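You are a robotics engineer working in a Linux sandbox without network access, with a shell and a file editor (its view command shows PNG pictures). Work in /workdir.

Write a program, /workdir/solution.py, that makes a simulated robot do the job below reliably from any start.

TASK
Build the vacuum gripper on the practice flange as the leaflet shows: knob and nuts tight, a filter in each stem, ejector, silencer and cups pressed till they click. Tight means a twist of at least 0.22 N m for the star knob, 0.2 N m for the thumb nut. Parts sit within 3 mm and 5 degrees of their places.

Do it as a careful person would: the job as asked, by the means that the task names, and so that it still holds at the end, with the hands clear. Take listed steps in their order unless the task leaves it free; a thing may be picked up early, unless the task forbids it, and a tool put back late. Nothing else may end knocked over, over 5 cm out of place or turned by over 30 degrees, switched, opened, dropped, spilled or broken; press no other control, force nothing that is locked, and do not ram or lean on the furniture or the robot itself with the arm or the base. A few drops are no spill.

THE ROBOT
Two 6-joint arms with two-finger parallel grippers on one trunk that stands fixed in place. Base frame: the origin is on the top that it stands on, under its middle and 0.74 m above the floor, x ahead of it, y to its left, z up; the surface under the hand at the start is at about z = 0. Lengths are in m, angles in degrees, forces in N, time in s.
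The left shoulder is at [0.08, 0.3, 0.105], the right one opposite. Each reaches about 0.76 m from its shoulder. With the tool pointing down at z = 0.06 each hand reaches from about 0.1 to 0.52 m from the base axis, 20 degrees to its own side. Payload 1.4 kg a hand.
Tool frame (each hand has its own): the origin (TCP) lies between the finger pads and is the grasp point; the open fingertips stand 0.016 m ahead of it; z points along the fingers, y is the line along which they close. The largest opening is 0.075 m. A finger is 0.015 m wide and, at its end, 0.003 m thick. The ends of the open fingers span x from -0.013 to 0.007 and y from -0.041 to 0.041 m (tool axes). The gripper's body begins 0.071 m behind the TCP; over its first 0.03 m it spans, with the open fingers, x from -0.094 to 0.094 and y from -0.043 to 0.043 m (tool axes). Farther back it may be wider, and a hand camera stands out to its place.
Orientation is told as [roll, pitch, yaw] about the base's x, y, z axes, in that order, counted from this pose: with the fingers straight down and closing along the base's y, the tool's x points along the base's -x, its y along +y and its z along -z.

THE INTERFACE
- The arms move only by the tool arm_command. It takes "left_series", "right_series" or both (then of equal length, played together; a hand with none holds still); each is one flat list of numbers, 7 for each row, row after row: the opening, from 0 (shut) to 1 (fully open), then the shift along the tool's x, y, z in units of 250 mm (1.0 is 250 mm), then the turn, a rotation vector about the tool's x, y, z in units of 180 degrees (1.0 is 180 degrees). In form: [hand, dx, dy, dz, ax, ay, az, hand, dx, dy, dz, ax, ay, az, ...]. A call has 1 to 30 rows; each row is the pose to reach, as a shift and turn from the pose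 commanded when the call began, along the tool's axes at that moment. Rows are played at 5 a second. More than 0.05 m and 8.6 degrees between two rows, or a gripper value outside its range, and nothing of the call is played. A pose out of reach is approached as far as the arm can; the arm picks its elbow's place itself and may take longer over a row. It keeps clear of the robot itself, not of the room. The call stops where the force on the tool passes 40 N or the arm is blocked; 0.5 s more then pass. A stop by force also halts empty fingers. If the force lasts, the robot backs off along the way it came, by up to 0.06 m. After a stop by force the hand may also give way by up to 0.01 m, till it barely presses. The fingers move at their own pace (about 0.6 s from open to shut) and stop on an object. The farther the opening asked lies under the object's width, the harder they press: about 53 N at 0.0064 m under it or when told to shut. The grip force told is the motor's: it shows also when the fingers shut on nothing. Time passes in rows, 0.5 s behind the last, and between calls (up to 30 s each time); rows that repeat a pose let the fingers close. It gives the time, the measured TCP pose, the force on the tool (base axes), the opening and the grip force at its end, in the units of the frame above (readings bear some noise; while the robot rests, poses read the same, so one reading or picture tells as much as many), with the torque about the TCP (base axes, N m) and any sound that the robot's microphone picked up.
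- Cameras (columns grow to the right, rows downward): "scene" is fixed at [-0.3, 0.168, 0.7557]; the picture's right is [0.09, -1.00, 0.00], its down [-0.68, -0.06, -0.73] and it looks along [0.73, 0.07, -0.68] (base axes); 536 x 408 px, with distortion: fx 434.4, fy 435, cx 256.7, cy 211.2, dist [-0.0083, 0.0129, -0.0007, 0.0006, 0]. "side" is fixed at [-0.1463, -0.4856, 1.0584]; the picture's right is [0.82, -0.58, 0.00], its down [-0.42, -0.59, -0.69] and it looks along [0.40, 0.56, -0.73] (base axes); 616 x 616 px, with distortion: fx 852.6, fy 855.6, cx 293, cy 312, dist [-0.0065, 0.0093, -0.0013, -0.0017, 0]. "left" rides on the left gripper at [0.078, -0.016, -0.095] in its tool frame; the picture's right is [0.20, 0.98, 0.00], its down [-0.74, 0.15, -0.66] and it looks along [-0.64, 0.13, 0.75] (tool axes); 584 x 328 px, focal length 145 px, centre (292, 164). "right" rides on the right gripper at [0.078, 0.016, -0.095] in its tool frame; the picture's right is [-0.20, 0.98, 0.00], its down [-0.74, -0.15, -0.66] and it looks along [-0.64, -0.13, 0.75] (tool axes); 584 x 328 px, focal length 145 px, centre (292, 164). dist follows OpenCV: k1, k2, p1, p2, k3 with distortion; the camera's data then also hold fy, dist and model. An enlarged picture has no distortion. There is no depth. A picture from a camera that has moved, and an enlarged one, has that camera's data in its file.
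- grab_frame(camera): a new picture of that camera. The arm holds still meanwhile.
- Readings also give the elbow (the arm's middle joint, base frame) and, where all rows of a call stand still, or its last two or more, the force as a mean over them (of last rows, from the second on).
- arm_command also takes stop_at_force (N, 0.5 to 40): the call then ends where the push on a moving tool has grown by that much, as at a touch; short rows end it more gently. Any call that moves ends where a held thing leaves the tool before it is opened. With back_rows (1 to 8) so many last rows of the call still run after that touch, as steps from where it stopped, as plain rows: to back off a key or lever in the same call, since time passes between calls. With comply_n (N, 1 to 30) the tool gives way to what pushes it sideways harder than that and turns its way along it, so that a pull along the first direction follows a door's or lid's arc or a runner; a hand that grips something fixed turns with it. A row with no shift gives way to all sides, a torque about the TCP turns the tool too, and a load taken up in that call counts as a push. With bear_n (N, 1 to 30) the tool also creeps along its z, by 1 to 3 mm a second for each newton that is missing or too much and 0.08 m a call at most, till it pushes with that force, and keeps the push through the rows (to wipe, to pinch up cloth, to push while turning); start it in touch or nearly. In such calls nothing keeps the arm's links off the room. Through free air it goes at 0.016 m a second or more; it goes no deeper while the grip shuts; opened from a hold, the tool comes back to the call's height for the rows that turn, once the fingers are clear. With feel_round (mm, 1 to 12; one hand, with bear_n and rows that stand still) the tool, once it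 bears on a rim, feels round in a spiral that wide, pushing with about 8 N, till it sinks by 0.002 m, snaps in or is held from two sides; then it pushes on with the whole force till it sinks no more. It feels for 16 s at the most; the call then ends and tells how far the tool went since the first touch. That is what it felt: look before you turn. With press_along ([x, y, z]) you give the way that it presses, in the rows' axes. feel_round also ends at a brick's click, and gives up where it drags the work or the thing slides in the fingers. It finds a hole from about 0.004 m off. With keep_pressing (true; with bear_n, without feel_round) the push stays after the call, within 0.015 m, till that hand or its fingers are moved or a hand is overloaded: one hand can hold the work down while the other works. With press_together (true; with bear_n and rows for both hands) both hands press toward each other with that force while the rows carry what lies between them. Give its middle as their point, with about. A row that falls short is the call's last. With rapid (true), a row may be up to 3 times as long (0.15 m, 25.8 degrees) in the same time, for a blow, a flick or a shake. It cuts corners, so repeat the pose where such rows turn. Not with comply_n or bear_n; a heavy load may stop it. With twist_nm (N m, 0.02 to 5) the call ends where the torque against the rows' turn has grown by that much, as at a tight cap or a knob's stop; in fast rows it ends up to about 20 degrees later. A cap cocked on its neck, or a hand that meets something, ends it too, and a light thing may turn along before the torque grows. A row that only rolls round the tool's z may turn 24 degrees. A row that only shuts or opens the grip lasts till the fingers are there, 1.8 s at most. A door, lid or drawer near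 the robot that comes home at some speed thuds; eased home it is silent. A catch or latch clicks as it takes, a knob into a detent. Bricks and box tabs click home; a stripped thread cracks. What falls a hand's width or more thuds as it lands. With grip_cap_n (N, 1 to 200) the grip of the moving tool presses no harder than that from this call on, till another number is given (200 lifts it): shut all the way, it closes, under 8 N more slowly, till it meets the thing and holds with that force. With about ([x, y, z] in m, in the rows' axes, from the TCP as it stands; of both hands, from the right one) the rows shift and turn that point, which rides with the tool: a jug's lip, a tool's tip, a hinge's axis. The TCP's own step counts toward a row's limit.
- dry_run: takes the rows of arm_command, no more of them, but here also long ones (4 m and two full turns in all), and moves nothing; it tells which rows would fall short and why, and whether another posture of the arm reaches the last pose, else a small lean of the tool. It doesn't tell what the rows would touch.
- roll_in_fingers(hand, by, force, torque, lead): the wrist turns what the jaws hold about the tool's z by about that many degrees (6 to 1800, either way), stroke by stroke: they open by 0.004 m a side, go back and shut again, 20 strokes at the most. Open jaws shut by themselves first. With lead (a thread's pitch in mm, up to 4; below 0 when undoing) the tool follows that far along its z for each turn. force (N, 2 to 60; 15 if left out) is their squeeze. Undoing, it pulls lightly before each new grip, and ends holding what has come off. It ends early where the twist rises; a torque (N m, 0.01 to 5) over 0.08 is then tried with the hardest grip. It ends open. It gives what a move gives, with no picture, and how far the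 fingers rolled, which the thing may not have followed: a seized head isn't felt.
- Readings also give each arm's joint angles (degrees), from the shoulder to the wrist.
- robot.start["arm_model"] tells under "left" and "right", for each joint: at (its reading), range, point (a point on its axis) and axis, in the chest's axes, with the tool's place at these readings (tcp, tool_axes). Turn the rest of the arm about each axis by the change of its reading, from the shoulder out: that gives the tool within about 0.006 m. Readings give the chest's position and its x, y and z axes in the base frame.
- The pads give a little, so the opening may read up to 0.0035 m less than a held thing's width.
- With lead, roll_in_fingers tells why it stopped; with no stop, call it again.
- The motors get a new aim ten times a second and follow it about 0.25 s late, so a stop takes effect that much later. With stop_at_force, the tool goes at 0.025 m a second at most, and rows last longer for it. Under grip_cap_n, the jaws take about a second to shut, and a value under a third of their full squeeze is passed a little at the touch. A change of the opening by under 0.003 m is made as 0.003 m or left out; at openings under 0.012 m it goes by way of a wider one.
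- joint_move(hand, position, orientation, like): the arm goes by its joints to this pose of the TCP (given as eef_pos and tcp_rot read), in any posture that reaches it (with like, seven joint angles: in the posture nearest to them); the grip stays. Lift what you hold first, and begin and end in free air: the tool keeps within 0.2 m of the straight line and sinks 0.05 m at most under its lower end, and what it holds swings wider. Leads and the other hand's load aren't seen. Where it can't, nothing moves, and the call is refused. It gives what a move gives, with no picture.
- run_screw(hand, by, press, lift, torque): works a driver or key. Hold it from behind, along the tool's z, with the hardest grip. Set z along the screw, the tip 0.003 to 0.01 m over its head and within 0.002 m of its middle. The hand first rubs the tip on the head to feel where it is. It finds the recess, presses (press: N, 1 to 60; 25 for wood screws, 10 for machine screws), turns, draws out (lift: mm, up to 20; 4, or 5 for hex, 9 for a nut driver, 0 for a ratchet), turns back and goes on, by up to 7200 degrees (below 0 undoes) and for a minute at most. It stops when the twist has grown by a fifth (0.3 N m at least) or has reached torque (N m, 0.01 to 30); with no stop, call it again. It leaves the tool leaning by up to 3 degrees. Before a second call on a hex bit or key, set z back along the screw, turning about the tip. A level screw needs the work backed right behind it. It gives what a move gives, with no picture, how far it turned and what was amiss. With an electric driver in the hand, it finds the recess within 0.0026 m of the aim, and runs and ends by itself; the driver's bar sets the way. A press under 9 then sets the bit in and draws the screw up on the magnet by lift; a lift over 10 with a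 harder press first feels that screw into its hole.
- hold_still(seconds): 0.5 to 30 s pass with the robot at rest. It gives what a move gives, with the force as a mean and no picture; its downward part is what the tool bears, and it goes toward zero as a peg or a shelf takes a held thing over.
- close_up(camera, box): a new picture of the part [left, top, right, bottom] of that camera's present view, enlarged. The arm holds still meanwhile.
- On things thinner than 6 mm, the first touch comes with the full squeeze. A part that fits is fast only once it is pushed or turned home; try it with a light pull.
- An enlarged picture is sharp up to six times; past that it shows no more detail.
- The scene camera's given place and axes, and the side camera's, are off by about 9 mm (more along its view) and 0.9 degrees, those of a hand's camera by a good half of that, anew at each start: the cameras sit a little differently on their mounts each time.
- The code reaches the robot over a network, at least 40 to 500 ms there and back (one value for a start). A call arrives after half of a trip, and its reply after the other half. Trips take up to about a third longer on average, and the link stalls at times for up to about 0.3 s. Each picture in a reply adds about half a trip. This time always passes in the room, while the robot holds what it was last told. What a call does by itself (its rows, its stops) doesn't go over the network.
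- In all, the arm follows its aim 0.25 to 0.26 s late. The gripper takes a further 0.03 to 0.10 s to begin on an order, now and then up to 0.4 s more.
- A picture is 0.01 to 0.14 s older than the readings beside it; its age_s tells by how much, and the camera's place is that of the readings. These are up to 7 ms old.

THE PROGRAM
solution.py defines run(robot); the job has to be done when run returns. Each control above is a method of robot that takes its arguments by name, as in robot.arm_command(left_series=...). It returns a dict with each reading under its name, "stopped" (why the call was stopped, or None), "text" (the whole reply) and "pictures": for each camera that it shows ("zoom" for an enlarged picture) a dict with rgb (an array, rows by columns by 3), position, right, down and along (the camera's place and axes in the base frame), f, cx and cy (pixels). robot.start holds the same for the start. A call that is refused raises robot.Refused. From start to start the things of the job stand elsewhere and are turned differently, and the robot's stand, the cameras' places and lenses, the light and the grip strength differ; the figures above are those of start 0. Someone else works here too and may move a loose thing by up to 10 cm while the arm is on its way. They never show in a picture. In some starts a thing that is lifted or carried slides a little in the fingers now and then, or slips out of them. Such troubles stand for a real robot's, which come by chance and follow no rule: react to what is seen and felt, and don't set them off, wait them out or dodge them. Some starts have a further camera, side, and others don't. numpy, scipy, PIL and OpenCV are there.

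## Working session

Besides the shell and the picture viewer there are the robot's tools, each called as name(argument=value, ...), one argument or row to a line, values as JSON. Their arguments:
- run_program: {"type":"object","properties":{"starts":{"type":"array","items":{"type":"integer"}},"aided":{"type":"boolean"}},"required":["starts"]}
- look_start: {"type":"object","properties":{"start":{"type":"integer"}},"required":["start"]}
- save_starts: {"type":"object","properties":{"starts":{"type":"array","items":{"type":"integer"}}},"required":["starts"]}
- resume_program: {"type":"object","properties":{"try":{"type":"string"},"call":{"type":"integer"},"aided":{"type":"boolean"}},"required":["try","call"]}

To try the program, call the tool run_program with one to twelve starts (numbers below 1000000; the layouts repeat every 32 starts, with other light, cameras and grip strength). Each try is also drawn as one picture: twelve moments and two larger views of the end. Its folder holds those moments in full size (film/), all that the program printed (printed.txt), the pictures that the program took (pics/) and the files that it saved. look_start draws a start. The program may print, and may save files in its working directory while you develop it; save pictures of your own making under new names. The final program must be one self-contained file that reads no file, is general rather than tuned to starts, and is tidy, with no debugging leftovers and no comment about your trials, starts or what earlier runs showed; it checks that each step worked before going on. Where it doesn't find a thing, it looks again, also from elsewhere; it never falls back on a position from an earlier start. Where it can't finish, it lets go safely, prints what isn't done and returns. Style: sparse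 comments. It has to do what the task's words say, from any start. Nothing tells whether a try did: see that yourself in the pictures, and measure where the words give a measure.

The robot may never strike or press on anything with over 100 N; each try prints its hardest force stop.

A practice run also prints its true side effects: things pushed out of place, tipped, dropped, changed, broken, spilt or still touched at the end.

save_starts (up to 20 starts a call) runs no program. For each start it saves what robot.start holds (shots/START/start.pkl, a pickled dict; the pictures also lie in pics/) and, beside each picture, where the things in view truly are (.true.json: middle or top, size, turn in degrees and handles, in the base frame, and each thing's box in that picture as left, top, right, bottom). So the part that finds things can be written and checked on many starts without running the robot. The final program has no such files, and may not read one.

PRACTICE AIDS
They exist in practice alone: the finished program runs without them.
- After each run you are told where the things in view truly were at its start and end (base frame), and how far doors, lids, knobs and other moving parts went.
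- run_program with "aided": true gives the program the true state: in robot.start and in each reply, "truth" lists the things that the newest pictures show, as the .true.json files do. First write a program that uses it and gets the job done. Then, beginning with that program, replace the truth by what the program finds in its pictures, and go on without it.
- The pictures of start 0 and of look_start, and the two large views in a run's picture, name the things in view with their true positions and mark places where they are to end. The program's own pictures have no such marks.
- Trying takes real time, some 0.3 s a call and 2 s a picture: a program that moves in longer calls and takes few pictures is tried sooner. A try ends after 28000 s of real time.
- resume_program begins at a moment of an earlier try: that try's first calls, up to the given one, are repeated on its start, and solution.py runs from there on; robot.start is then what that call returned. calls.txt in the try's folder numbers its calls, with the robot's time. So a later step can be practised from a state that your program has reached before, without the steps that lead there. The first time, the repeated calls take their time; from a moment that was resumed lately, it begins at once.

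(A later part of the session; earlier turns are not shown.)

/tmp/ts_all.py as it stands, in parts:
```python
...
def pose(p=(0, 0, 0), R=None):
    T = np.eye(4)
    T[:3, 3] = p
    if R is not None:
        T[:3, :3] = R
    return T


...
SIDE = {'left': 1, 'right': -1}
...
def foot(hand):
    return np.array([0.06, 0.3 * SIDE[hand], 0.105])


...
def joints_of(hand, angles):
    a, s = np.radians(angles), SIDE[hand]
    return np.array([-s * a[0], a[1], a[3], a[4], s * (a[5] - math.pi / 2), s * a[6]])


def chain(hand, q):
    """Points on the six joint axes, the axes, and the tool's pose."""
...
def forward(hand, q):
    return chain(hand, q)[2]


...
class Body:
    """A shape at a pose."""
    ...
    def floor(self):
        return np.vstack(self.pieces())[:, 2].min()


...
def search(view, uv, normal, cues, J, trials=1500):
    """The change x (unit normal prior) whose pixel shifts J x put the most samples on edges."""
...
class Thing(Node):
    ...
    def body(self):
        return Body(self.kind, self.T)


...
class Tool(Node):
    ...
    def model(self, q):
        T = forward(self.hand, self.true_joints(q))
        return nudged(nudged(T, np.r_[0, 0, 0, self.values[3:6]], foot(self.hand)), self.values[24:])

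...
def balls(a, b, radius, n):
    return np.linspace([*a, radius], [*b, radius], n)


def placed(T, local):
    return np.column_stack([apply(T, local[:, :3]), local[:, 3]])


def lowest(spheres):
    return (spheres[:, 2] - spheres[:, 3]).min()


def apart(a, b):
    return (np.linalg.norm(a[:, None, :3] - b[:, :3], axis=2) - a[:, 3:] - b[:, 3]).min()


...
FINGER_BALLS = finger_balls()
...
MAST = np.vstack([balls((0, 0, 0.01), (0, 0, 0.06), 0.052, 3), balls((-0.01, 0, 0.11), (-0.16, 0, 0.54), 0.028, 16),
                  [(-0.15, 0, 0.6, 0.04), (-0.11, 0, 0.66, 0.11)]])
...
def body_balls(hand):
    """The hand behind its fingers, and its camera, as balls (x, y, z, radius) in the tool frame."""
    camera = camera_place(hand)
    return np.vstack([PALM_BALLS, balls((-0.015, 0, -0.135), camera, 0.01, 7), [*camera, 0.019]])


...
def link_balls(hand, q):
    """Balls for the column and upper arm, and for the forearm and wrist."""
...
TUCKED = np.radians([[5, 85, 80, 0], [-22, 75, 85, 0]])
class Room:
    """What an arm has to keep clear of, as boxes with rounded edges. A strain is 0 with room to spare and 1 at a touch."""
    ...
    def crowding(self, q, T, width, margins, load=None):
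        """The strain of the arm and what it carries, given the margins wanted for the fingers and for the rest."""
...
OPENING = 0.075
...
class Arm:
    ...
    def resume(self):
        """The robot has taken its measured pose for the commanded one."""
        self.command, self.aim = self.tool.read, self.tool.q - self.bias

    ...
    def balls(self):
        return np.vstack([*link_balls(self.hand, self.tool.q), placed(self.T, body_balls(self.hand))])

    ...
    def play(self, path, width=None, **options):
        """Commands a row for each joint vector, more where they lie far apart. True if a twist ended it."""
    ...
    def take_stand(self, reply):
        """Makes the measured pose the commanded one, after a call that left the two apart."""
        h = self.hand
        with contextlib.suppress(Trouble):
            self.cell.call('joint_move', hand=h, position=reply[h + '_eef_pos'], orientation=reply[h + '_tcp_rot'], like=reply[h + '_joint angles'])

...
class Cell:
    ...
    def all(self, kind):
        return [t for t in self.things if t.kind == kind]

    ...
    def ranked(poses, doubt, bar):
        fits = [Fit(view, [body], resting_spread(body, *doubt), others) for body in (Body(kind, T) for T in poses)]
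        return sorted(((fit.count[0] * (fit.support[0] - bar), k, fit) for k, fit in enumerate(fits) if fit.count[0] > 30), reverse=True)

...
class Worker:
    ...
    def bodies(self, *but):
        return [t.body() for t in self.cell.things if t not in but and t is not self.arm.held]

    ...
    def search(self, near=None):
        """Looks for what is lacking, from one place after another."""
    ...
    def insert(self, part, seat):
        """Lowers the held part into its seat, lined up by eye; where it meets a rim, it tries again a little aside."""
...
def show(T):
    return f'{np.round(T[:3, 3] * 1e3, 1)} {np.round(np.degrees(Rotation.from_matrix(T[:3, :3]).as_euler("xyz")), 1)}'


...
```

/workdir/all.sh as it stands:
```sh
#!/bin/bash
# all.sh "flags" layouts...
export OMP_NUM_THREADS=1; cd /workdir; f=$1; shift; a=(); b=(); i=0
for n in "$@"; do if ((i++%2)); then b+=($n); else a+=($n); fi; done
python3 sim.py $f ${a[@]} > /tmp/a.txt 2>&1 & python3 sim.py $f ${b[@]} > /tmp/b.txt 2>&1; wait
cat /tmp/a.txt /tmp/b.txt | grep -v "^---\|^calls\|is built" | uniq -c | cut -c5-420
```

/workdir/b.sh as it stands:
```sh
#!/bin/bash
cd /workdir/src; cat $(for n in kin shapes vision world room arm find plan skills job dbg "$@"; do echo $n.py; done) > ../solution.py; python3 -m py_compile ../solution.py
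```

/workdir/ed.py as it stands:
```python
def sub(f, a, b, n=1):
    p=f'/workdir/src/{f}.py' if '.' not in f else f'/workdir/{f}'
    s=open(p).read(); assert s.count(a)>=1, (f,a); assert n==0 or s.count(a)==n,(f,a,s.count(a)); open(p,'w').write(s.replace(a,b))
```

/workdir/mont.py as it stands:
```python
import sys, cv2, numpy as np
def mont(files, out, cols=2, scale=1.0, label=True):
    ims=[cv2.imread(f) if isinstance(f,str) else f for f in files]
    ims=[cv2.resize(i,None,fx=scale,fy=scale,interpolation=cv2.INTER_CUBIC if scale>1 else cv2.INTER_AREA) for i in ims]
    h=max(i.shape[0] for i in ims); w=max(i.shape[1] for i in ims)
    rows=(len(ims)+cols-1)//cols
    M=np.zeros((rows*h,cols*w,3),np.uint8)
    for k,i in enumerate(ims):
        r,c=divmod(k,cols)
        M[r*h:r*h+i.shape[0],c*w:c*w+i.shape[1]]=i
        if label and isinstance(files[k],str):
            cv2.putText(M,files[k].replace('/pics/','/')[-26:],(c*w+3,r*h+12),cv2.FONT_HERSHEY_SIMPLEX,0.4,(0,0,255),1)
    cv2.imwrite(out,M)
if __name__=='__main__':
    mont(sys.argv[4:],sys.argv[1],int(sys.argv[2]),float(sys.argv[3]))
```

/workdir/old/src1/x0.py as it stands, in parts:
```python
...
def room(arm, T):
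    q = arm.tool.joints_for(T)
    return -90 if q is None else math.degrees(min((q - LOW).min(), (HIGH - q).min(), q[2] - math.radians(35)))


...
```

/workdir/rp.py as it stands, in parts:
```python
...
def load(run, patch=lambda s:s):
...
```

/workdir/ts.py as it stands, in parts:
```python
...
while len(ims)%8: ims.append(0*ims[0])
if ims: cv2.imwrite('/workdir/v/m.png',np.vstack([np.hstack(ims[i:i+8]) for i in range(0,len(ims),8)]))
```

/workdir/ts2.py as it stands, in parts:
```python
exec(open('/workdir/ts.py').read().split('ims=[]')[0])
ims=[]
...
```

```bash
cd /workdir; cat > /tmp/map.py <<'E'
import sys,glob,re; sys.argv=['ts.py','048_start10','none']
exec(open('/workdir/ts.py').read())
out=pickle.load(open('/workdir/runs/049_start0/map.pkl','rb'))
import collections
print(collections.Counter(re.sub(r'[\d.]+','#',t)[:140] for _,t in out).most_common(6))
rows=[]
for qs,t in out:
    m=re.search(r"row (\d+): the arm would meet",t)
    first=re.search(r"row (\d+)",t)
    k=int(m[1])-1 if m and first[1]==m[1] else None
    last=int(first[1])-2 if first else len(qs)-1
    def feats(q):
        T=forward('left',q); up,fo=link_balls('left',q); hb=placed(T,body_balls('left')); fb=placed(T,np.vstack([FINGER_BALLS+[0,0.0375,0,0],(FINGER_BALLS+[0,0.0375,0,0])*[1,-1,1,1]]))
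        pl=Body('plinth',pose(foot('left')*[1,1,0]))
        return [apart(hb,up),apart(fo[-4:],up),apart(fb,up),apart(hb,MAST),T[2,3],np.hypot(*(T[:2,3]-foot('left')[:2])),lowest(hb)]
    if k is not None and k>3: rows.append((1,*np.degrees(qs[k]),*1e3*np.array(feats(qs[k]))))
    elif last>3: rows.append((0,*np.degrees(qs[last]),*1e3*np.array(feats(qs[last]))))
R=np.array(rows); np.set_printoptions(precision=0,threshold=100000)
print((R[:,0]==1).sum(),len(R)); B=R[(R[:,0]==1)&(R[:,11]>10)]; print(B[np.argsort(-B[:,7])][:45]); print(np.percentile(B[:,7],[0,10,50,90,100]))
pickle.dump(R,open('/tmp/R.pkl','wb'))
E
python3 /tmp/map.py
```

```text
[('every row is in reach', 132), ("left hand would fall short: row #, #, #, #, #, #, #, #, #, #, #, #, #, #, #, # (row #: the arm would meet the robot's body; short by # m and", 38), ("left hand would fall short: row #, #, #, #, #, #, #, # (row #: the arm would meet the robot's body; short by # m and # degrees; no clear pos", 31), ("left hand would fall short: row #, #, #, #, #, #, #, #, #, #, #, #, #, # (row #: the arm would meet the robot's body; short by # m and # deg", 31), ("left hand would fall short: row #, #, #, #, #, #, #, #, #, # (row #: the arm would meet the robot's body; short by # m and # degrees; no cle", 31), ("left hand would fall short: row #, #, #, #, #, #, #, #, #, #, #, #, #, #, # (row #: the arm would meet the robot's body; short by # m and # ", 29)]
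368 500
[[  1. -71.  -7. 150.  -6. -26.  28. 137.  93. 212.  10.  25. 315.  40.]
 [  1. -73. -22. 158.  -7. -22.  -9. 103.  68. 182.  35.  39. 294.  14.]
 [  1. -64. -33. 158.  19.  28.  26.  68.  68. 118. 122.  29. 227.  21.]
 [  1. -71. -46. 160.   9.   0.   0.  67.  59. 154.  82.  77. 257.  44.]
 [  1. -56. -44. 170.  -4.  -2.   1.  63.  20. 151. 117.  36. 252.   1.]
 [  1. -58. -47. 170.  -5. -25.  -8.  63.  20. 138.  91.  56. 253.   9.]
 [  1. -71. -27. 160.   5.   0.   0.  62.  59. 162.  64.  10. 249.   9.]
 [  1. -29. -47. 165.   9. -15.  18.  61.  39. 129. 150.  49. 236.  37.]
 [  1. -31. -47. 165.   3. -38.   8.  58.  39. 137. 147.  81. 245.  46.]
 [  1. -59. -26. 158.   8. -44.   1.  57.  68. 145.  72.  49. 247.  41.]
 [  1. -63. -39. 160.  13. -15. -18.  53.  59. 130.  84.  42. 240.  27.]
 [  1. -72. -29. 152.  20.   0.   0.  52.  85. 150.  67.  31. 238.  42.]
 [  1. -48. -37. 160.  13.   0.   0.  47.  59. 143. 146.  28. 234.  24.]
 [  1. -58. -48. 165.  10. -10. -15.  46.  39. 126. 107.  45. 236.  19.]
 [  1. -73. -35. 152.  50.  14. -90.  43.  56.  46.  92.  42. 182.  70.]
 [  1. -61. -39. 160.  16. -12. -18.  41.  59. 123.  92.  30. 228.  25.]
 [  1. -34. -43. 165.  12.   2.   9.  40.  39. 126. 181.  20. 222.  13.]
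 [  1. -61. -45. 158.  22.   0.   0.  36.  68. 129. 113.  54. 224.  45.]
 [  1. -67. -32. 155.  22.   0.   0.  36.  77. 135.  87.  23. 219.  38.]
 [  1. -51. -48. 160.  20.   0.   0.  34.  59. 126. 139.  51. 222.  38.]
 [  1. -37. -34. 158.  21.   0.   0.  31.  68. 131. 178.  18. 214.  30.]
 [  1. -32. -39. 160.  19.   0.   0.  30.  59. 128. 193.  23. 215.  27.]
 [  1. -59. -29. 155.  24.   0.   0.  29.  77. 132. 110.  11. 209.  34.]
 [  1. -68. -32. 145.  59. -11.  29.  29.  78.  29.  98.  53. 134. 101.]
 [  1.  26. -39. 160.  22.  11. -23.  28.  57. 108. 323.  25. 209.  35.]
 [  1. -68. -35. 155.  26. -22. -17.  27.  75. 113.  67.  34. 213.  41.]
 [  1.  21. -47. 155.  27.   0.   0.  25.  74. 123. 285.  66. 218.  59.]
 [  1.  24. -34. 155.  53.  14. -66.  25.  42.  25. 301.  23. 144.  57.]
 [  1. -38. -42. 150.  32.   8.   3.  22.  90. 122. 194.  70. 215.  72.]
 [  1. -71. -43. 150.  32.   0.   0.  22.  91. 126. 101.  76. 218.  76.]
 [  1.  10. -33. 155.  27.   0.   0.  22.  74. 123. 263.  18. 203.  40.]
 [  1.  -5. -41. 158.  25.   0.   0.  22.  64. 120. 241.  33. 207.  40.]
 [  1. -43. -41. 155.  27. -15.  -9.  21.  73. 114. 149.  46. 211.  51.]
 [  1.  16. -34. 150.  32.   0.   0.  21.  90. 125. 276.  43. 210.  63.]
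 [  1. -65. -47. 150.  32.   0.   0.  21.  90. 125. 119.  87. 219.  80.]
 [  1.  23. -44. 158.  26.   0.   0.  21.  63. 118. 280.  42. 208.  44.]
 [  1.  18. -34. 155.  27.   0.   0.  21.  73. 122. 273.  21. 203.  42.]
 [  1.   9. -38. 155.  28.   0.   0.  21.  72. 120. 262.  35. 205.  48.]
 [  1. -57. -40. 152.  33. -21. -26.  21.  77.  97. 105.  51. 205.  56.]
 [  1.  10. -43. 155.  30.  -6.   6.  21.  70. 110. 246.  48. 204.  58.]
 [  1.  29. -33. 150.  35. -16. -25.  20.  87. 100. 310.  40. 202.  60.]
 [  1. -11. -37. 148.  35.   0.   0.  20.  98. 126. 236.  65. 213.  78.]
 [  1. -26. -44. 148.  35.   0.   0.  20.  98. 126. 214.  89. 217.  88.]
 [  1.  17. -22. 150.  69. -41.  45.  20.  48.  20. 223.  84. 150.  60.]
 [  1. -54. -35. 158.  27. -15.   6.  20.  62. 111. 109.  17. 195.  44.]]
[ -9.  -5.   9.  30. 137.]
```

```bash
cd /workdir; cat > /tmp/map2.py <<'E'
import pickle,numpy as np,matplotlib; matplotlib.use('Agg'); import matplotlib.pyplot as plt
R=pickle.load(open('/tmp/R.pkl','rb')); S=R[(R[:,5]==0)&(R[:,6]==0)]
fig,ax=plt.subplots(1,3,figsize=(15,5))
for a,(c,name) in zip(ax,((1,'q0'),(2,'q1'),(13,'lowest'))):
    B=S[S[:,0]==1]; s=a.scatter(B[:,4],B[:,3],c=B[:,c],cmap='jet',vmin=-20 if c==13 else None); plt.colorbar(s,ax=a); a.set_title(name); G=S[S[:,0]==0]; a.scatter(G[:,4],G[:,3],marker='x',c='k')
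plt.tight_layout(); plt.savefig('/workdir/v/m.png',dpi=75)
E
rm -f v/*.png; python3 /tmp/map2.py 2>&1 | tail -3
```

```text
    import pickle,numpy as np,matplotlib; matplotlib.use('Agg'); import matplotlib.pyplot as plt
    ^^^^^^^^^^^^^^^^^^^^^^^^^^^^^^^^^^^^
ModuleNotFoundError: No module named 'matplotlib'
```

```bash
cd /workdir; cat > /tmp/map2.py <<'E'
import pickle,numpy as np
np.set_printoptions(precision=0,suppress=True,linewidth=200,threshold=100000)
R=pickle.load(open('/tmp/R.pkl','rb')); S=R[(R[:,5]==0)&(R[:,6]==0)]
S=S[S[:,4]<34]; S=S[np.argsort(S[:,4])]
for r in S: print('X' if r[0] else '.', 'q0 %4.0f q1 %4.0f q2 %4.0f q3 %4.0f | hu %4.0f fu %4.0f mast %4.0f z %4.0f r %4.0f low %4.0f'%(*r[1:5],r[7],r[8],r[10],r[11],r[12],r[13])) if r[11]>-20 else None
E
python3 /tmp/map2.py
```

```text
. q0  -56 q1  -31 q2  172 q3  -10 | hu   52 fu   11 mast  115 z  -17 r  233 low  -30
. q0  -59 q1  -31 q2  172 q3   -8 | hu   49 fu   11 mast  107 z  -18 r  230 low  -30
. q0  -47 q1  -32 q2  172 q3   -8 | hu   48 fu   11 mast  147 z  -19 r  228 low  -30
. q0  -37 q1  -39 q2  172 q3   -5 | hu   48 fu   11 mast  176 z   -1 r  232 low  -21
. q0   12 q1  -45 q2  172 q3   -3 | hu   51 fu   11 mast  283 z   18 r  237 low  -12
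. q0  -38 q1  -38 q2  172 q3   -2 | hu   41 fu   11 mast  174 z  -10 r  223 low  -23
X q0  -52 q1  -34 q2  168 q3    0 | hu   49 fu   30 mast  130 z    1 r  235 low   -9
. q0   -6 q1  -43 q2  172 q3    0 | hu   40 fu   11 mast  246 z    2 r  224 low  -17
. q0  -24 q1  -39 q2  172 q3    1 | hu   33 fu   11 mast  213 z  -14 r  214 low  -23
X q0  -67 q1  -20 q2  160 q3    2 | hu   62 fu   59 mast   71 z  -13 r  247 low   -5
. q0    7 q1  -47 q2  172 q3    3 | hu   36 fu   11 mast  265 z    8 r  221 low  -13
X q0  -53 q1  -26 q2  163 q3    3 | hu   53 fu   49 mast  127 z   -4 r  239 low   -2
X q0  -71 q1  -27 q2  160 q3    5 | hu   62 fu   59 mast   64 z   10 r  249 low    9
X q0  -41 q1  -38 q2  168 q3    6 | hu   36 fu   30 mast  164 z    2 r  222 low   -4
X q0  -71 q1  -46 q2  160 q3    9 | hu   67 fu   59 mast   82 z   77 r  257 low   44
X q0  -38 q1  -31 q2  165 q3    9 | hu   29 fu   39 mast  174 z  -12 r  213 low   -4
X q0  -35 q1  -36 q2  168 q3    9 | hu   23 fu   30 mast  181 z  -12 r  207 low   -7
X q0  -60 q1  -17 q2  155 q3   12 | hu   52 fu   77 mast  101 z  -14 r  233 low   10
X q0  -48 q1  -37 q2  160 q3   13 | hu   47 fu   59 mast  146 z   28 r  234 low   24
X q0  -35 q1  -28 q2  163 q3   13 | hu   23 fu   49 mast  183 z  -16 r  205 low    2
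X q0  -37 q1  -29 q2  160 q3   13 | hu   36 fu   59 mast  177 z    0 r  221 low   13
. q0   20 q1  -47 q2  172 q3   14 | hu    4 fu    5 mast  260 z  -19 r  183 low  -17
X q0  -37 q1  -27 q2  160 q3   16 | hu   26 fu   59 mast  176 z  -12 r  207 low   10
X q0  -42 q1  -20 q2  155 q3   17 | hu   42 fu   77 mast  164 z   -9 r  221 low   18
X q0  -25 q1  -37 q2  163 q3   18 | hu   20 fu   49 mast  211 z    4 r  205 low   14
X q0  -43 q1  -21 q2  155 q3   18 | hu   39 fu   77 mast  160 z   -8 r  218 low   20
X q0  -48 q1  -16 q2  152 q3   19 | hu   44 fu   85 mast  143 z  -15 r  220 low   20
X q0  -32 q1  -39 q2  160 q3   19 | hu   30 fu   59 mast  193 z   23 r  215 low   27
X q0  -38 q1  -30 q2  158 q3   20 | hu   31 fu   68 mast  176 z    7 r  213 low   25
X q0  -72 q1  -29 q2  152 q3   20 | hu   52 fu   85 mast   67 z   31 r  238 low   42
X q0  -51 q1  -48 q2  160 q3   20 | hu   34 fu   59 mast  139 z   51 r  222 low   38
X q0  -27 q1  -31 q2  160 q3   20 | hu   18 fu   59 mast  204 z   -4 r  199 low   18
X q0  -37 q1  -34 q2  158 q3   21 | hu   31 fu   68 mast  178 z   18 r  214 low   30
X q0  -69 q1  -24 q2  152 q3   21 | hu   45 fu   85 mast   71 z    9 r  224 low   34
X q0  -21 q1  -37 q2  163 q3   21 | hu    7 fu   47 mast  215 z   -3 r  190 low   15
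X q0  -61 q1  -45 q2  158 q3   22 | hu   36 fu   68 mast  113 z   54 r  224 low   45
X q0  -67 q1  -32 q2  155 q3   22 | hu   36 fu   77 mast   87 z   23 r  219 low   38
X q0  -59 q1  -29 q2  155 q3   24 | hu   29 fu   77 mast  110 z   11 r  209 low   34
X q0  -33 q1  -39 q2  160 q3   24 | hu   14 fu   54 mast  186 z   13 r  197 low   27
X q0   12 q1  -44 q2  165 q3   24 | hu   -4 fu   32 mast  250 z   -3 r  179 low   12
X q0  -56 q1  -46 q2  160 q3   24 | hu   19 fu   54 mast  126 z   36 r  205 low   35
X q0   -5 q1  -41 q2  158 q3   25 | hu   22 fu   64 mast  241 z   33 r  207 low   40
X q0   23 q1  -44 q2  158 q3   26 | hu   21 fu   63 mast  280 z   42 r  208 low   44
X q0  -12 q1  -23 q2  155 q3   26 | hu   16 fu   74 mast  228 z  -10 r  187 low   30
X q0   10 q1  -33 q2  155 q3   27 | hu   22 fu   74 mast  263 z   18 r  203 low   40
X q0   21 q1  -47 q2  155 q3   27 | hu   25 fu   74 mast  285 z   66 r  218 low   59
X q0   18 q1  -34 q2  155 q3   27 | hu   21 fu   73 mast  273 z   21 r  203 low   42
X q0  -44 q1  -13 q2  150 q3   27 | hu   29 fu   93 mast  157 z  -19 r  194 low   32
X q0   27 q1  -30 q2  155 q3   28 | hu   16 fu   72 mast  280 z    9 r  193 low   39
X q0    9 q1  -38 q2  155 q3   28 | hu   21 fu   72 mast  262 z   35 r  205 low   48
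X q0    4 q1  -36 q2  155 q3   29 | hu   17 fu   71 mast  252 z   25 r  199 low   45
X q0  -20 q1  -25 q2  152 q3   30 | hu   18 fu   81 mast  218 z    3 r  191 low   42
X q0  -35 q1  -32 q2  152 q3   30 | hu   19 fu   81 mast  185 z   24 r  200 low   50
X q0   25 q1  -21 q2  152 q3   31 | hu   12 fu   80 mast  276 z   -9 r  180 low   39
X q0   -4 q1  -39 q2  152 q3   31 | hu   18 fu   80 mast  243 z   47 r  207 low   59
X q0  -71 q1  -43 q2  150 q3   32 | hu   22 fu   91 mast  101 z   76 r  218 low   76
X q0    8 q1  -20 q2  150 q3   32 | hu   21 fu   91 mast  259 z   -1 r  190 low   46
X q0   16 q1  -34 q2  150 q3   32 | hu   21 fu   90 mast  276 z   43 r  210 low   63
X q0  -65 q1  -47 q2  150 q3   32 | hu   21 fu   90 mast  119 z   87 r  219 low   80
X q0  -17 q1  -32 q2  150 q3   32 | hu   19 fu   90 mast  225 z   37 r  205 low   62
X q0  -23 q1  -23 q2  150 q3   33 | hu   18 fu   89 mast  214 z    8 r  190 low   51
X q0  -14 q1  -34 q2  150 q3   33 | hu   18 fu   89 mast  229 z   41 r  205 low   64
X q0  -20 q1  -27 q2  150 q3   33 | hu   16 fu   88 mast  218 z   21 r  195 low   56
X q0  -52 q1  -34 q2  150 q3   33 | hu   16 fu   88 mast  138 z   42 r  204 low   64
X q0    8 q1  -33 q2  150 q3   33 | hu   16 fu   88 mast  261 z   37 r  202 low   62
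```

```bash
cd /workdir; cat > /tmp/map3.py <<'E'
import sys,glob,re; sys.argv=['ts.py','048_start10','none']
exec(open('/workdir/ts.py').read())
out=pickle.load(open('/workdir/runs/049_start0/map.pkl','rb'))
X=[]
for qs,t in out:
    m=re.search(r"row (\d+): the arm would meet",t); first=re.search(r"row (\d+)",t)
    if m and first[1]==m[1] and int(m[1])>5:
        q=(qs[int(m[1])-1]+qs[int(m[1])-2])/2; T=forward('left',q); hb=placed(T,body_balls('left'))
        if lowest(hb)>0 and T[2,3]>5e-3: X.append((q,hb,apart(hb,link_balls('left',q)[0]),apart(hb,MAST)))
print(len(X))
res=[]
for a,z,r in itertools.product((0.03,0.045,0.06,0.075),(0.0,0.01,0.02,0.03,0.045),(0.035,0.045,0.055,0.065)):
    B=np.array([[0.06,0.3-a,z,r],[0.06,0.3+a,z,r]])
    gp=np.array([min(u,apart(hb,B),ms) for q,hb,u,ms in X]); res.append((np.percentile(gp,98)-0.3*np.percentile(gp,20),a,z,r,np.percentile(gp,[0,20,50,90,98,100])*1e3))
for r in sorted(res,key=lambda r:r[0])[:8]: print(r)
_,a,z,r,_=sorted(res,key=lambda r:r[0])[0]; B=np.array([[0.06,0.3-a,z,r],[0.06,0.3+a,z,r]])
for q,hb,u,ms in X:
    if min(u,apart(hb,B),ms)>0.026: print(np.degrees(q).round(),np.round([u*1e3,apart(hb,B)*1e3,ms*1e3]),(hb[-1]*1e3).round())
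E
python3 /tmp/map3.py
```

```text
247
(np.float64(0.024516184831452043), 0.045, 0.045, 0.065, array([-33.93,  -3.22,   6.63,  18.12,  23.55,  34.8 ]))
(np.float64(0.02465922862775877), 0.045, 0.03, 0.065, array([-26.9 ,  -1.3 ,   7.89,  19.94,  24.27,  34.8 ]))
(np.float64(0.024963313165544485), 0.045, 0.02, 0.065, array([-20.65,   0.96,   8.8 ,  21.25,  25.25,  34.8 ]))
(np.float64(0.025427627847105727), 0.06, 0.045, 0.055, array([-36.38,  -1.56,   7.62,  20.63,  24.96,  34.8 ]))
(np.float64(0.025805030928214297), 0.06, 0.02, 0.065, array([-29.95,  -1.68,   8.04,  20.98,  25.3 ,  34.8 ]))
(np.float64(0.025874995224575845), 0.06, 0.045, 0.045, array([-26.38,   2.3 ,   9.63,  21.84,  26.56,  34.8 ]))
(np.float64(0.025999202984771503), 0.075, 0.02, 0.045, array([-16.26,   3.94,  11.19,  22.8 ,  27.18,  34.8 ]))
(np.float64(0.026032453136980327), 0.06, 0.03, 0.065, array([-37.43,  -3.09,   7.02,  20.45,  25.11,  34.67]))
[-73. -22. 156.  -7. -22.  -9.] [110.  49.  35.] [ 90. 126.  39.  19.]
```

```bash
cd /workdir; cat > /tmp/e1.py <<'E'
import sys; sys.path.insert(0,'/workdir')
from ed import sub
sub('room', """    return (np.vstack([balls(base * [1, 1, 0.3], base, 0.048, 3), balls(shoulder, elbow, 0.038, 7)]),""",
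"""    heel, aside = base * [1, 1, 0.3], np.array([0, 0.06, 0])
    return (np.vstack([balls(heel - aside, heel + aside, 0.048, 2), balls(heel, base, 0.048, 3), balls(shoulder, elbow, 0.038, 7)]),""")
sub('room', "upper[5:], fore]))", "upper[-5:], fore]))")
sub('room', "(apart(hand, upper) - 0.014) / 0.025)", "(apart(hand, upper) - 0.018) / 0.022)")
sub('room', """            if slack < 0:
""", """            if slack < 0 or any(np.abs(q - refused).max() < 0.08 for refused in self.arm.refused):
""")
sub('arm', "self.cell, self.hand, self.grip, self.held = cell, hand, 1.0, None", "self.cell, self.hand, self.grip, self.held, self.refused = cell, hand, 1.0, None, []")
sub('arm', """                    self.take_stand(reply)
                self.resume()
""", """                    self.take_stand(reply)
                if 'would meet' in stopped:
                    self.refused.append(q)
                self.resume()
""")
sub('job', """    way = np.linspace(folded, np.r_[SIDE[arm.hand] * math.pi / 2, folded[1:]], 12)
    if all(room.crowding(q, arm.tool.model(q), OPENING, (0.08, 0.08)) < 0.1 for q in way):
        arm.play(way[-1:])
""", """    for goal in (np.r_[SIDE[arm.hand] * math.pi / 2, posture, 0] for posture in TUCKED[::-1]):
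        if any(room.crowding(q, arm.tool.model(q), OPENING, (0.08, 0.08)) > 0.1 for q in np.linspace(arm.aim, goal, 12)):
            break
        arm.play([goal])
""")
sub('find', "propped = ranked([body.T for body in rough], (4, 2, 6, 10), 0.68)", "propped = [entry for entry in ranked([body.T for body in rough], (4, 2, 6, 10), 0.68) if entry[2].bodies[0].floor() > -0.002]")
E
python3 /tmp/e1.py; ./b.sh; cat src/y.py src/z.py; sed -n 150,260p sim.py; grep -n "would meet" runs/048_start10/texts.txt | head -2; python3 - <<'E'
import pickle
L=pickle.load(open('/workdir/runs/048_start10/log.pkl','rb'))
for n,nm,a,r in L:
    if n==77: print({k:v for k,v in r.items() if k not in('text','pictures','truth')})
E
```

```text
FETCH = ('keeper',)
def main(robot):
    cell = Cell(robot); b = Builder(cell, find_flange(cell)); b.prepare(); checkpoint(b, b.seats[0])
    for _ in range(3):
        try:
            b.make_room(); break
        except Trouble as t:
            print(t); note('TROUBLE', t); b.recover(b.seats[7])
    print('left out of reach:', [(t.kind, show(t.T)) for t in b.loose('keeper') if t.kind in PARTS and b.out_of_reach(t)])
    b.withdraw()


def main(robot):
    cell = Cell(robot); b = Builder(cell, find_flange(cell)); b.prepare(); arm = b.arm
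    ks = sorted(b.loose('keeper'), key=lambda t: arm.away(t.p)); k = ks[1]
    room = Room(arm, b.bodies(*ks, *b.loose('frame'))); start = hook_point(arm, k); print(start, arm.away(start))
    for slew, roll in itertools.product([0, -12, 12, -24], [-60, 60, -78, 78, -92, 92, -105, 105]):
        out = []
        for tilt in range(60, 75, 2):
            T = hook_pose(arm, start, *np.radians([slew, tilt, roll])); q = arm.tool.joints_for(T)
            low = placed(T, room.sole)
            out.append('--' if q is None else '%.2f(e%.0f l%.0f)' % (room.strain(T, 0), np.degrees(q[2]), (low[:, 2] - low[:, 3]).min() * 1e3))
        print(slew, roll, *out)
    print(np.degrees(hook_angles(room, start))); print(plan_drag(arm, k, b.bodies(*ks, *b.loose('frame')), 0))
                        H.held=b; H.local=inv(H.T)@b.T; H.local[1,3]=0; want=PARTS[b.kind].width
                        if b.kind in('frame','keeper'): c=H.local[:3,1 if b.kind=='frame' else 0]; H.local[:3,:3]=rot(np.cross(c,[0,np.sign(c[1]),0]))@H.local[:3,:3]
                        break
            H.width=want
        tip=apply(H.T,HOOK)
        if not H.held and H.width<0.003:
            if H.hook is None:
                for b in s.objs:
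                    for k in(-1,1):
                        if b.kind=='keeper' and tip[2]<b.p[2]+0.004 and np.linalg.norm((apply(b.T,[0,k*0.05,0])-tip)[:2])<0.009: H.hook=(b,tip.copy())
            elif tip[2]>H.hook[0].p[2]+0.009: H.hook=None
            else:
                b,t0=H.hook; d=(b.p-tip)*[1,1,0]; far=np.linalg.norm(tip-t0)
                if np.linalg.norm(d)>0.06: b.T=pose(tip*[1,1,0]+0.06*unit(d)+UP*(b.p[2] if far<0.1 else 0),rz(math.atan2(d[1],d[0])+np.pi/2)); b.rest=b.p[2]>0.005
        s.watch(H,press)
        return stop
    def drop(s,H):
        o,H.held=H.held,None; z=s.support(o,o.T); H.twist=0
        if o.seat is not None: o.T=pose(o.seat[:3,3]+o.h*UP,o.seat[:3,:3] if o.kind in OBLONG else np.eye(3))
        else:
            if o.T[2,3]-z>0.006 or z>0.025: s.event('DROPPED',o.kind,show(o.T))
            o.T=pose([*o.p[:2],z],rz(yaw_of(o.T)))
    def watch(s,H,but):
        other=[x for x in s.hands.values() if x is not H][0]
        furn=[Body('plinth',pose(foot(h)*[1,1,0])) for h in SIDE]+[Body('leaflet',s.flange.T@s.leaflet@LEAFLET),Body('wall',s.flange.T@WALL)]
        dummy=types.SimpleNamespace(hand=H.name); dummy.cell=types.SimpleNamespace(furniture=lambda:furn,arms=[types.SimpleNamespace(balls=lambda:np.vstack([*link_balls(other.name,other.q),placed(other.T,body_balls(other.name))]))])
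        objs=[o for o in s.objs if o is not H.held and o is not but and not(H.hook and o is H.hook[0]) and not(H.width<0.003 and o.kind=='keeper' and np.linalg.norm(o.p-H.T[:3,3])<0.075)]
        room=Room(dummy,objs); names=[o.kind for o in objs+furn for _ in o.shape.solids]; names+=['robot']*(len(room.sizes)-len(names))
        fin=FINGER_BALLS+[0,H.width/2,0,0]; fin=placed(H.T,np.vstack([fin,fin*[1,-1,1,1]])); body=np.vstack([placed(H.T,body_balls(H.name)),link_balls(H.name,H.q)[1]])
        groups=[('finger',fin),('body',body)]
        if H.held and H.held.seat is None and all(np.linalg.norm((H.held.p-S[:3,3])[:2])>0.008 for S,_,_ in s.holes(H.held)): P=apply(H.held.T,H.held.shape.points); groups.append(('load',np.c_[P,0*P[:,0]]))
        for what,B in groups:
            G=room.gaps(B).min(1); k=G.argmin()
            if G[k]<(0.004 if what=='body' else -0.0003):
                key=(what,names[k],int(s.t/15))
                if key not in s.worst: s.event('touch',what,names[k],'%.1f'%(G[k]*1e3),'held' if H.held else '',H.held and H.held.kind)
                s.worst[key]=1
        if (body[:,2]-body[:,3]).min()<0.002 and ('table',int(s.t/15)) not in s.worst: s.worst['table',int(s.t/15)]=1; s.event('touch body table')
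    def arm_command(s,left_series=None,right_series=None,**o):
        H=s.hands['left' if left_series else 'right']; rows=np.array(left_series or right_series).reshape(-1,7); c0=H.cmd; last=c0; k=3 if o.get('rapid') else 1; s.heard=None
        assert 1<=len(rows)<=30 and (rows[:,0]>=0).all() and (rows[:,0]<=1).all()
        Ts=[c0@pose(r[1:4]*0.25,rot(r[4:]*np.pi)) for r in rows]
        for T in Ts:
            d=gap(last,T); last=T
            if np.linalg.norm(d[:3])>0.05*k or np.linalg.norm(d[3:])>math.radians(8.6)*k: raise Refused(f'row too long {d}')
        s.t+=0.8; stop=None; w=H.width
        for r,T in zip(rows,Ts):
            s.t+=0.2; stop=s.row(H,T,r[0],o,T is Ts[-1])
            if stop: H.cmd=forward(H.name,H.q); break
        if abs(w-H.width)>0.002 and len(rows)<3: s.t+=0.5
        if 'move' in s.flags and not H.held and s.t>60:
            for b in s.objs:
                if b.kind in('cup','knob','nut','frame') and b.seat is None and not hasattr(b,'moved') and np.linalg.norm(b.p-H.T[:3,3])<0.09 and H.T[2,3]>0.05:
                    b.moved=1; room=Room(types.SimpleNamespace(hand='left',cell=types.SimpleNamespace(furniture=lambda:[],arms=[])),[x for x in s.objs if x is not b])
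                    for _ in range(30):
                        T=pose(b.p+np.r_[s.rng.uniform(-0.07,0.07,2),0],b.T[:3,:3])
                        if room.clearance(apply(T,b.shape.points)).min()>0.03 and apply(inv(s.flange.T),T[:3,3])[1]>-0.22: b.T=T; s.event('(moved)',b.kind); break
        return s.reply(stopped=stop,heard=s.heard)
    def result(s):
        bad=[k for k,S in s.seats if not any(o.kind==k and o.seat is not None and np.allclose(o.seat,S) and o.h<0.001 and (k not in THREADS or o.tight>0.25) and (k not in SNAPS or o.click) for o in s.objs)]
        return bad
def mock_vision(sim):
    def match(cell,view,suspect=None,play=None,things=None):
        out={}
        for t in things or cell.in_view(view,0.3):
            near=[o for o in sim.objs if o.kind==t.kind and np.linalg.norm(o.p-t.p)<0.015]
            out[t]=1.0*bool(near) if not things else 1.0
            if near:
                T=near[0].T; a=yaw_of(t.T)-yaw_of(T); a=round(a/np.pi)*np.pi if t.kind in OBLONG else a
                T=T@pose(R=rz(a)); t.local=T if t.parent is None else inv(t.parent.T)@T
        return out
    def cands(cell,view,kind,most=4):
        return [o.T for o in sim.objs if o.kind==kind and all(np.linalg.norm(o.p-t.p)>0.015 for t in cell.all(kind)) and view.free(view.project(o.p))]
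    g['Cell'].match=match; g['candidates']=cands; g['confirm']=lambda cell,camera,kind,T: cell.add(kind,T.copy(),None,spread(1))
if __name__=='__main__':
    flags=[a for a in sys.argv[1:] if not a.isdigit()]
    for n in [int(a) for a in sys.argv[1:] if a.isdigit()]:
        d=f'/tmp/s/{n}'; os.system(f'rm -rf {d}; mkdir -p {d}'); os.chdir(d); t0=time.time()
        g['KEEP']='keep' in flags; sim=Sim(n,'mock' in flags,flags)
        if sim.mock: mock_vision(sim)
        g['find_leaflet']=lambda view,flange:(0.9,sim.leaflet)
        print(f'--- {n}',flush=True); g['run'](sim)
        N=open('notes.txt').read()
        print(f'{n}: sim {sim.t:.0f}s pics {sim.pics} aside {N.count("set aside")} drags {N.count("] drag [")} troubles {N.count("TROUBLE")} BAD {sim.result()}',sim.events[:12],flush=True)
77:77 103.1 arm_command {} None left hand out of reach, approached as far as the arm can: row 10 (row 10: the arm would meet the robot's body; short by 0.005 m and 0.0 degrees) | the left forearm leant on something, up to 7 N
98:98 139.3 arm_command {} None left hand out of reach, approached as far as the arm can: row 11 (row 11: the arm would meet the robot's body; short by 0.003 m and 0.0 degrees) | the left forearm leant on something, up to 8 N
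{'stopped': None, 'clock': 103.1, 'left_eef_pos': [0.2269, -0.048, 0.05], 'left_tcp_rot': [-3.8, 49.6, -158.3], 'left_wrist_force': [0.0, 2.9, -0.4], 'left_wrist_torque': [0.03, 0.0, -0.01], 'left_gripper_width': 0.0166, 'left_gripper_force': 54.2, 'left_joint angles': [86.3, 47.1, 0.0, 78.5, 79.2, 134.6, -59.9], 'left_elbow': [0.0739, 0.0869, 0.285], 'left hand out of reach, approached as far as the arm can': "row 10 (row 10: the arm would meet the robot's body; short by 0.005 m and 0.0 degrees)", 'right_eef_pos': [0.2645, -0.2566, 0.3377], 'right_tcp_rot': [0.3, -42.2, 11.5], 'right_wrist_force': [0.4, -0.1, 0.3], 'right_wrist_torque': [0.04, -0.03, 0.0], 'right_gripper_width': 0.0749, 'right_gripper_force': 0.0, 'right_joint angles': [11.9, -22.1, 0.0, 75.0, 84.8, 89.9, 0.2], 'right_elbow': [-0.017, -0.3159, 0.35], "left joints allow a turn about the tool's z of": [50.0, 0.0], 'the left forearm leant on something, up to 7 N': '', 'chest position': [0.0001, 0.0001, 0.1049], 'chest axes': [[1.0, 0.0, 0.0], [0.0, 1.0, 0.0], [0.0, 0.0, 1.0]]}
```

```bash
cd /workdir; cat > /tmp/p1.py <<'E'
import sys,glob,re; sys.argv=['ts.py','048_start10','none']
exec(open('/workdir/ts.py').read())
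r=L[77][2]; q=joints_of('left',r['left_joint angles']); qo=joints_of('right',r['right_joint angles'])
A=np.vstack([*link_balls('left',q),placed(forward('left',q),body_balls('left'))]); B=np.vstack([*link_balls('right',qo),MAST])
D=np.linalg.norm(A[:,None,:3]-B[:,:3],axis=2)-A[:,3:]-B[:,3]
for k in np.argsort(D.ravel())[:6]:
    i,j=np.unravel_index(k,D.shape); print(i,j,(A[i]*1e3).round(),(B[j]*1e3).round(),round(D[i,j]*1e3))
print(chain('left',q)[0]*1e3)
cks=sorted(int(f.split('_')[-1][:-4]) for f in glob.glob(d+'/ck_*.pkl')); b=g['restore'](run,cks[0]); arm=b.cell.arms[1]
room=Room(arm,[t.body() for t in b.cell.all('flange')])
for q0 in range(10,-91,-10):
    q=np.r_[math.radians(q0),TUCKED[1],0]; print(q0,room.crowding(q,arm.tool.model(q),OPENING,(0.08,0.08)))
print(show(b.fitted[0].T))
E
python3 /tmp/p1.py; ls runs/048_start10/film | head -20; grep -c . runs/048_start10/notes.txt; for r in runs/041_*; do python3 - <<E
import pickle
L=pickle.load(open('$r/log.pkl','rb')); r=[x for x in L if x[1]=='arm_command'][-1][3]; print('$r',r['left_joint angles'][0],r['right_joint angles'][0])
E
done
```

```text
23 1 [  91. -176.  111.   50.] [  60. -240.   32.   48.] 9
23 4 [  91. -176.  111.   50.] [  60. -300.  105.   48.] 30
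23 5 [  91. -176.  111.   50.] [  80. -296.  105.   38.] 33
23 3 [  91. -176.  111.   50.] [  60. -300.   68.   48.] 37
23 6 [  91. -176.  111.   50.] [  63. -299.  146.   38.] 43
23 2 [  91. -176.  111.   50.] [  60. -300.   32.   48.] 53
[[  60.    300.    105.  ]
 [  61.29  280.04  105.  ]
 [  73.77   87.05  284.71]
 [  88.88 -146.6   190.88]
 [  86.88 -115.62  123.7 ]
 [  86.88 -115.62  123.7 ]]
10 0.0
0 0.0
-10 0.23715726584816088
-20 0.397656390173853
-30 0.4687264076919474
-40 0.4482078918833229
-50 0.4507281896850467
-60 0.467664646906378
-70 0.3930448318651827
-80 0.22913602988203907
-90 0.0
[455.  262.2  -0. ] [   0.    -0.  -134.8]
00_0s.png
01_15s.png
02_32s.png
03_48s.png
04_66s.png
05_91s.png
06_114s.png
07_139s.png
08_173s.png
09_198s.png
10_236s.png
11_265s.png
195
runs/041_start64 14.4 11.6
runs/041_start67 28.6 -90.3
runs/041_start70 -90.1 -14.3
runs/041_start71 13.4 12.1
runs/041_start75 14.2 11.7
runs/041_start76 54.9 12.2
runs/041_start80 12.1 11.7
runs/041_start84 4.1 -90.4
runs/041_start85 5.2 11.8
runs/041_start88 -16.9 11.5
runs/041_start89 -7.0 11.9
runs/041_start94 -15.4 12.3
```

```bash
cd /workdir; cat > /tmp/e2.py <<'E'
import sys; sys.path.insert(0,'/workdir')
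from ed import sub
sub('job', """    for goal in (np.r_[SIDE[arm.hand] * math.pi / 2, posture, 0] for posture in TUCKED[::-1]):
        if any(room.crowding(q, arm.tool.model(q), OPENING, (0.08, 0.08)) > 0.1 for q in np.linspace(arm.aim, goal, 12)):
            break
        arm.play([goal])
""", """    way = np.linspace(folded, np.r_[SIDE[arm.hand] * math.pi / 2, folded[1:]], 12)
    if all(room.crowding(q, arm.tool.model(q), OPENING, (0.08, 0.08)) < 0.1 for q in way):
        arm.play(way[-1:])
""")
E
python3 /tmp/e2.py; ./b.sh; rm -f v/*.png; cat top.py | head -40; python3 top.py 14 22 27; ls v shots/14 shots/14/pics; (./all.sh mock 0 1 2 3 4 5 6 7 8 9 10 11 12 13 14 15 16 17 18 19 20 21 22 23 24 25 26 27 28 29 30 31 > /tmp/all1.txt 2>&1 &)
```

```text
"""top view of the layouts in the flange's frame"""
import sys; sys.argv=sys.argv[:1]+sys.argv[1:]
import sim; from sim import *
def top(S,size=500,objs=None):
    im=np.full((size*3//4,size,3),235,np.uint8); back=inv(S.flange.T); k=size/1.2
    def px(P): Q=apply(back,P); return np.c_[size/2+Q[:,0]*k, size*0.3-Q[:,1]*k]
    for o in sorted(objs or S.objs,key=lambda o:o.T[2,3]):
        for s in o.shape.solids:
            cv2.fillConvexPoly(im,cv2.convexHull((px(apply(o.T,s.outline[0]))*16).astype(np.int32)),COL[s.cue][::-1],cv2.LINE_AA,4)
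    for h in SIDE:
        c=px(foot(h)[None])[0]
        for r in (0.045,0.6,0.7): cv2.circle(im,tuple(int(v) for v in c),int(r*k),(200,0,200),1)
    c=px(np.zeros((1,3)))[0]; cv2.circle(im,tuple(int(v) for v in c),int(0.05*k),(0,0,0),1)
    return im
if __name__=='__main__':
    ims=[]
    for n in map(int,sys.argv[1:]):
        im=top(Sim(n,True)); cv2.putText(im,str(n),(5,20),0,0.7,(0,0,0),2); ims.append(im)
    while len(ims)%4: ims.append(ims[0]*0)
    cv2.imwrite('/workdir/v/top.png',np.vstack([np.hstack(ims[i:i+4]) for i in range(0,len(ims),4)]))
shots/14:
pics
start.pkl

shots/14/pics:
000_left.json
000_left.png
000_left.true.json
000_right.json
000_right.png
000_right.true.json
000_scene.json
000_scene.png
000_scene.true.json
000_side.json
000_side.png
000_side.true.json

v:
top.png
```

```bash
cd /workdir; python3 mont.py v/a.png 3 0.9 shots/14/pics/000_side.png shots/22/pics/000_s*e.png shots/27/pics/000_s*e.png; ls v; ls shots/22/pics shots/27/pics; python3 -c "
import json
for n in (14,22,27,7):
    for t in json.load(open(f'/workdir/shots/{n}/pics/000_scene.true.json')):
        if 'keeper' in t['name'] or 'frame' in t['name']: print(n,t)
" 2>&1 | cut -c1-250
```

```text
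a.png
top.png
shots/22/pics:
000_left.json
000_left.png
000_left.true.json
000_right.json
000_right.png
000_right.true.json
000_scene.json
000_scene.png
000_scene.true.json
000_side.json
000_side.png
000_side.true.json

shots/27/pics:
000_left.json
000_left.png
000_left.true.json
000_right.json
000_right.png
000_right.true.json
000_scene.json
000_scene.png
000_scene.true.json
000_side.json
000_side.png
000_side.true.json
Traceback (most recent call last):
  File "<string>", line 5, in <module>
    if 'keeper' in t['name'] or 'frame' in t['name']: print(n,t)
                   ~^^^^^^^^
TypeError: string indices must be integers, not 'str'
```

View /workdir/v/top.png

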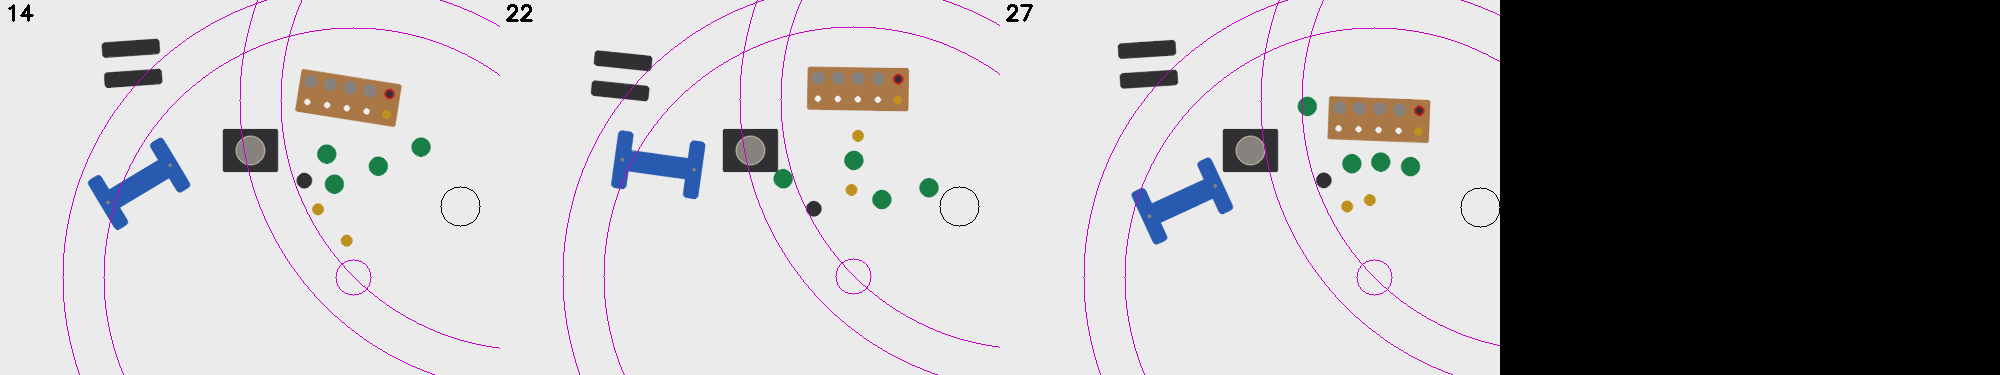

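View /workdir/v/a.png

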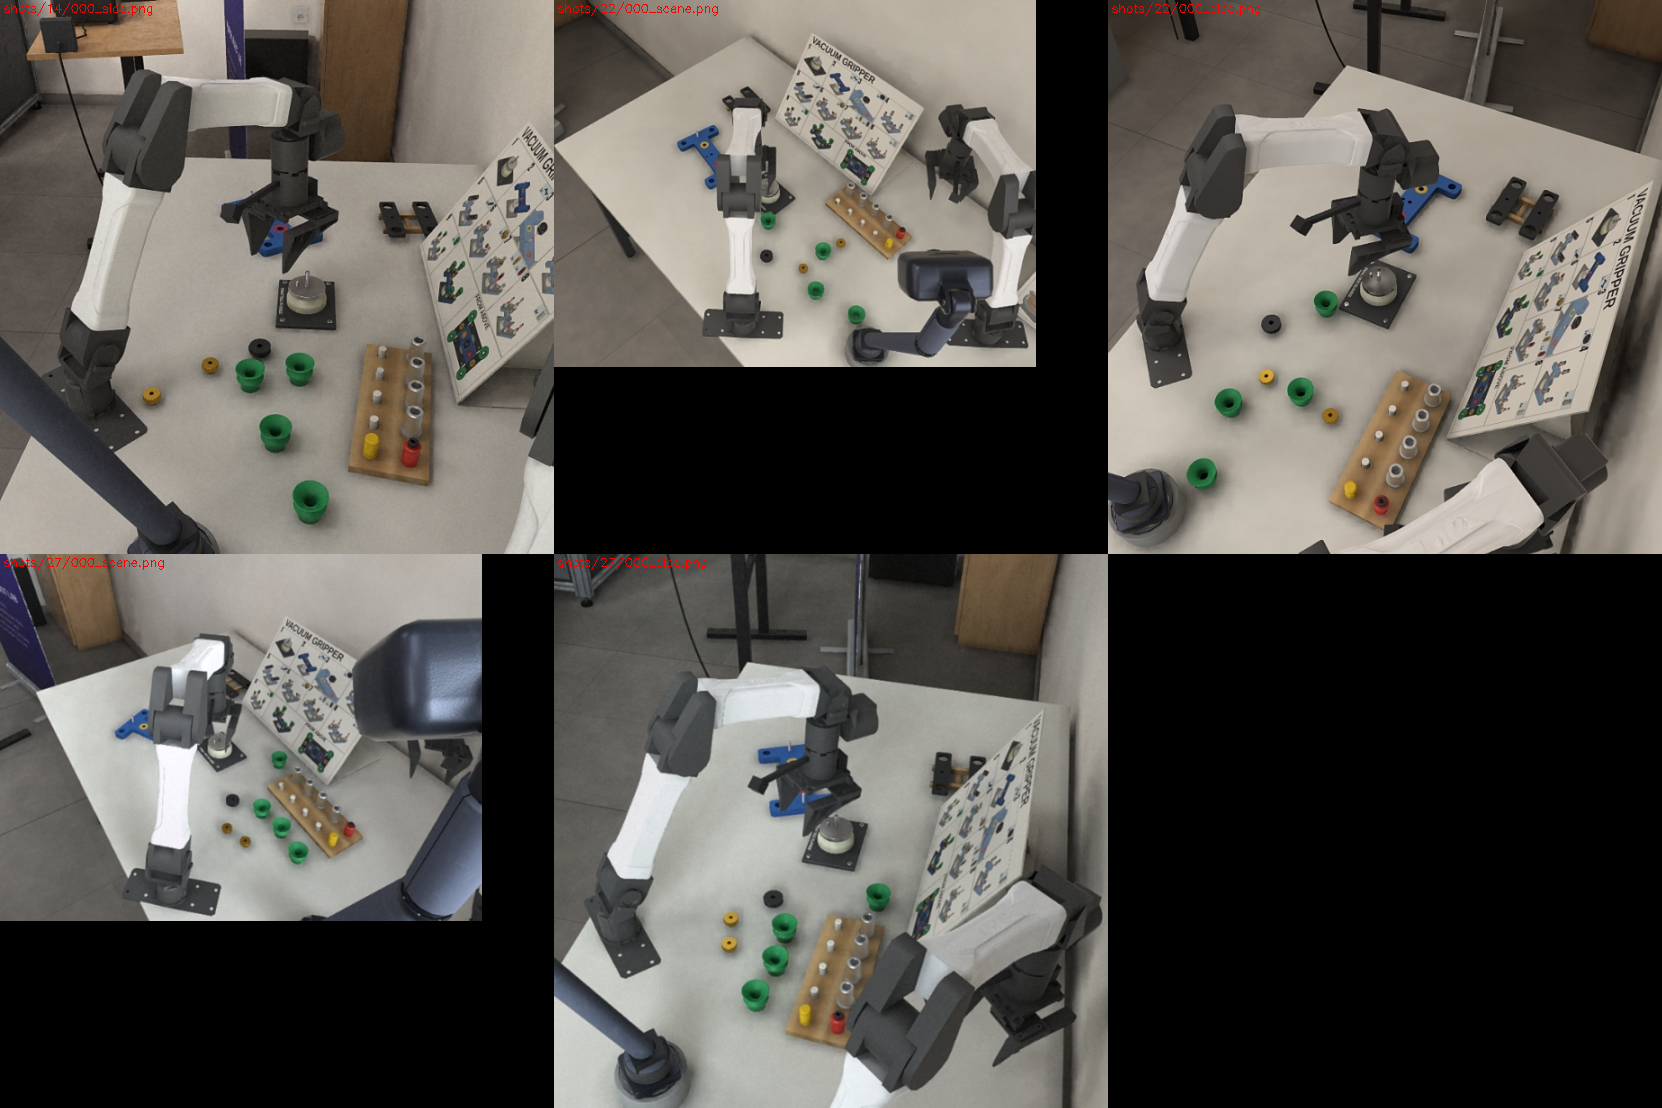

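```bash
cd /workdir; sleep 560; cat /tmp/all1.txt; cat /tmp/a.txt /tmp/b.txt | grep -c "sim "
```

```text
30
```

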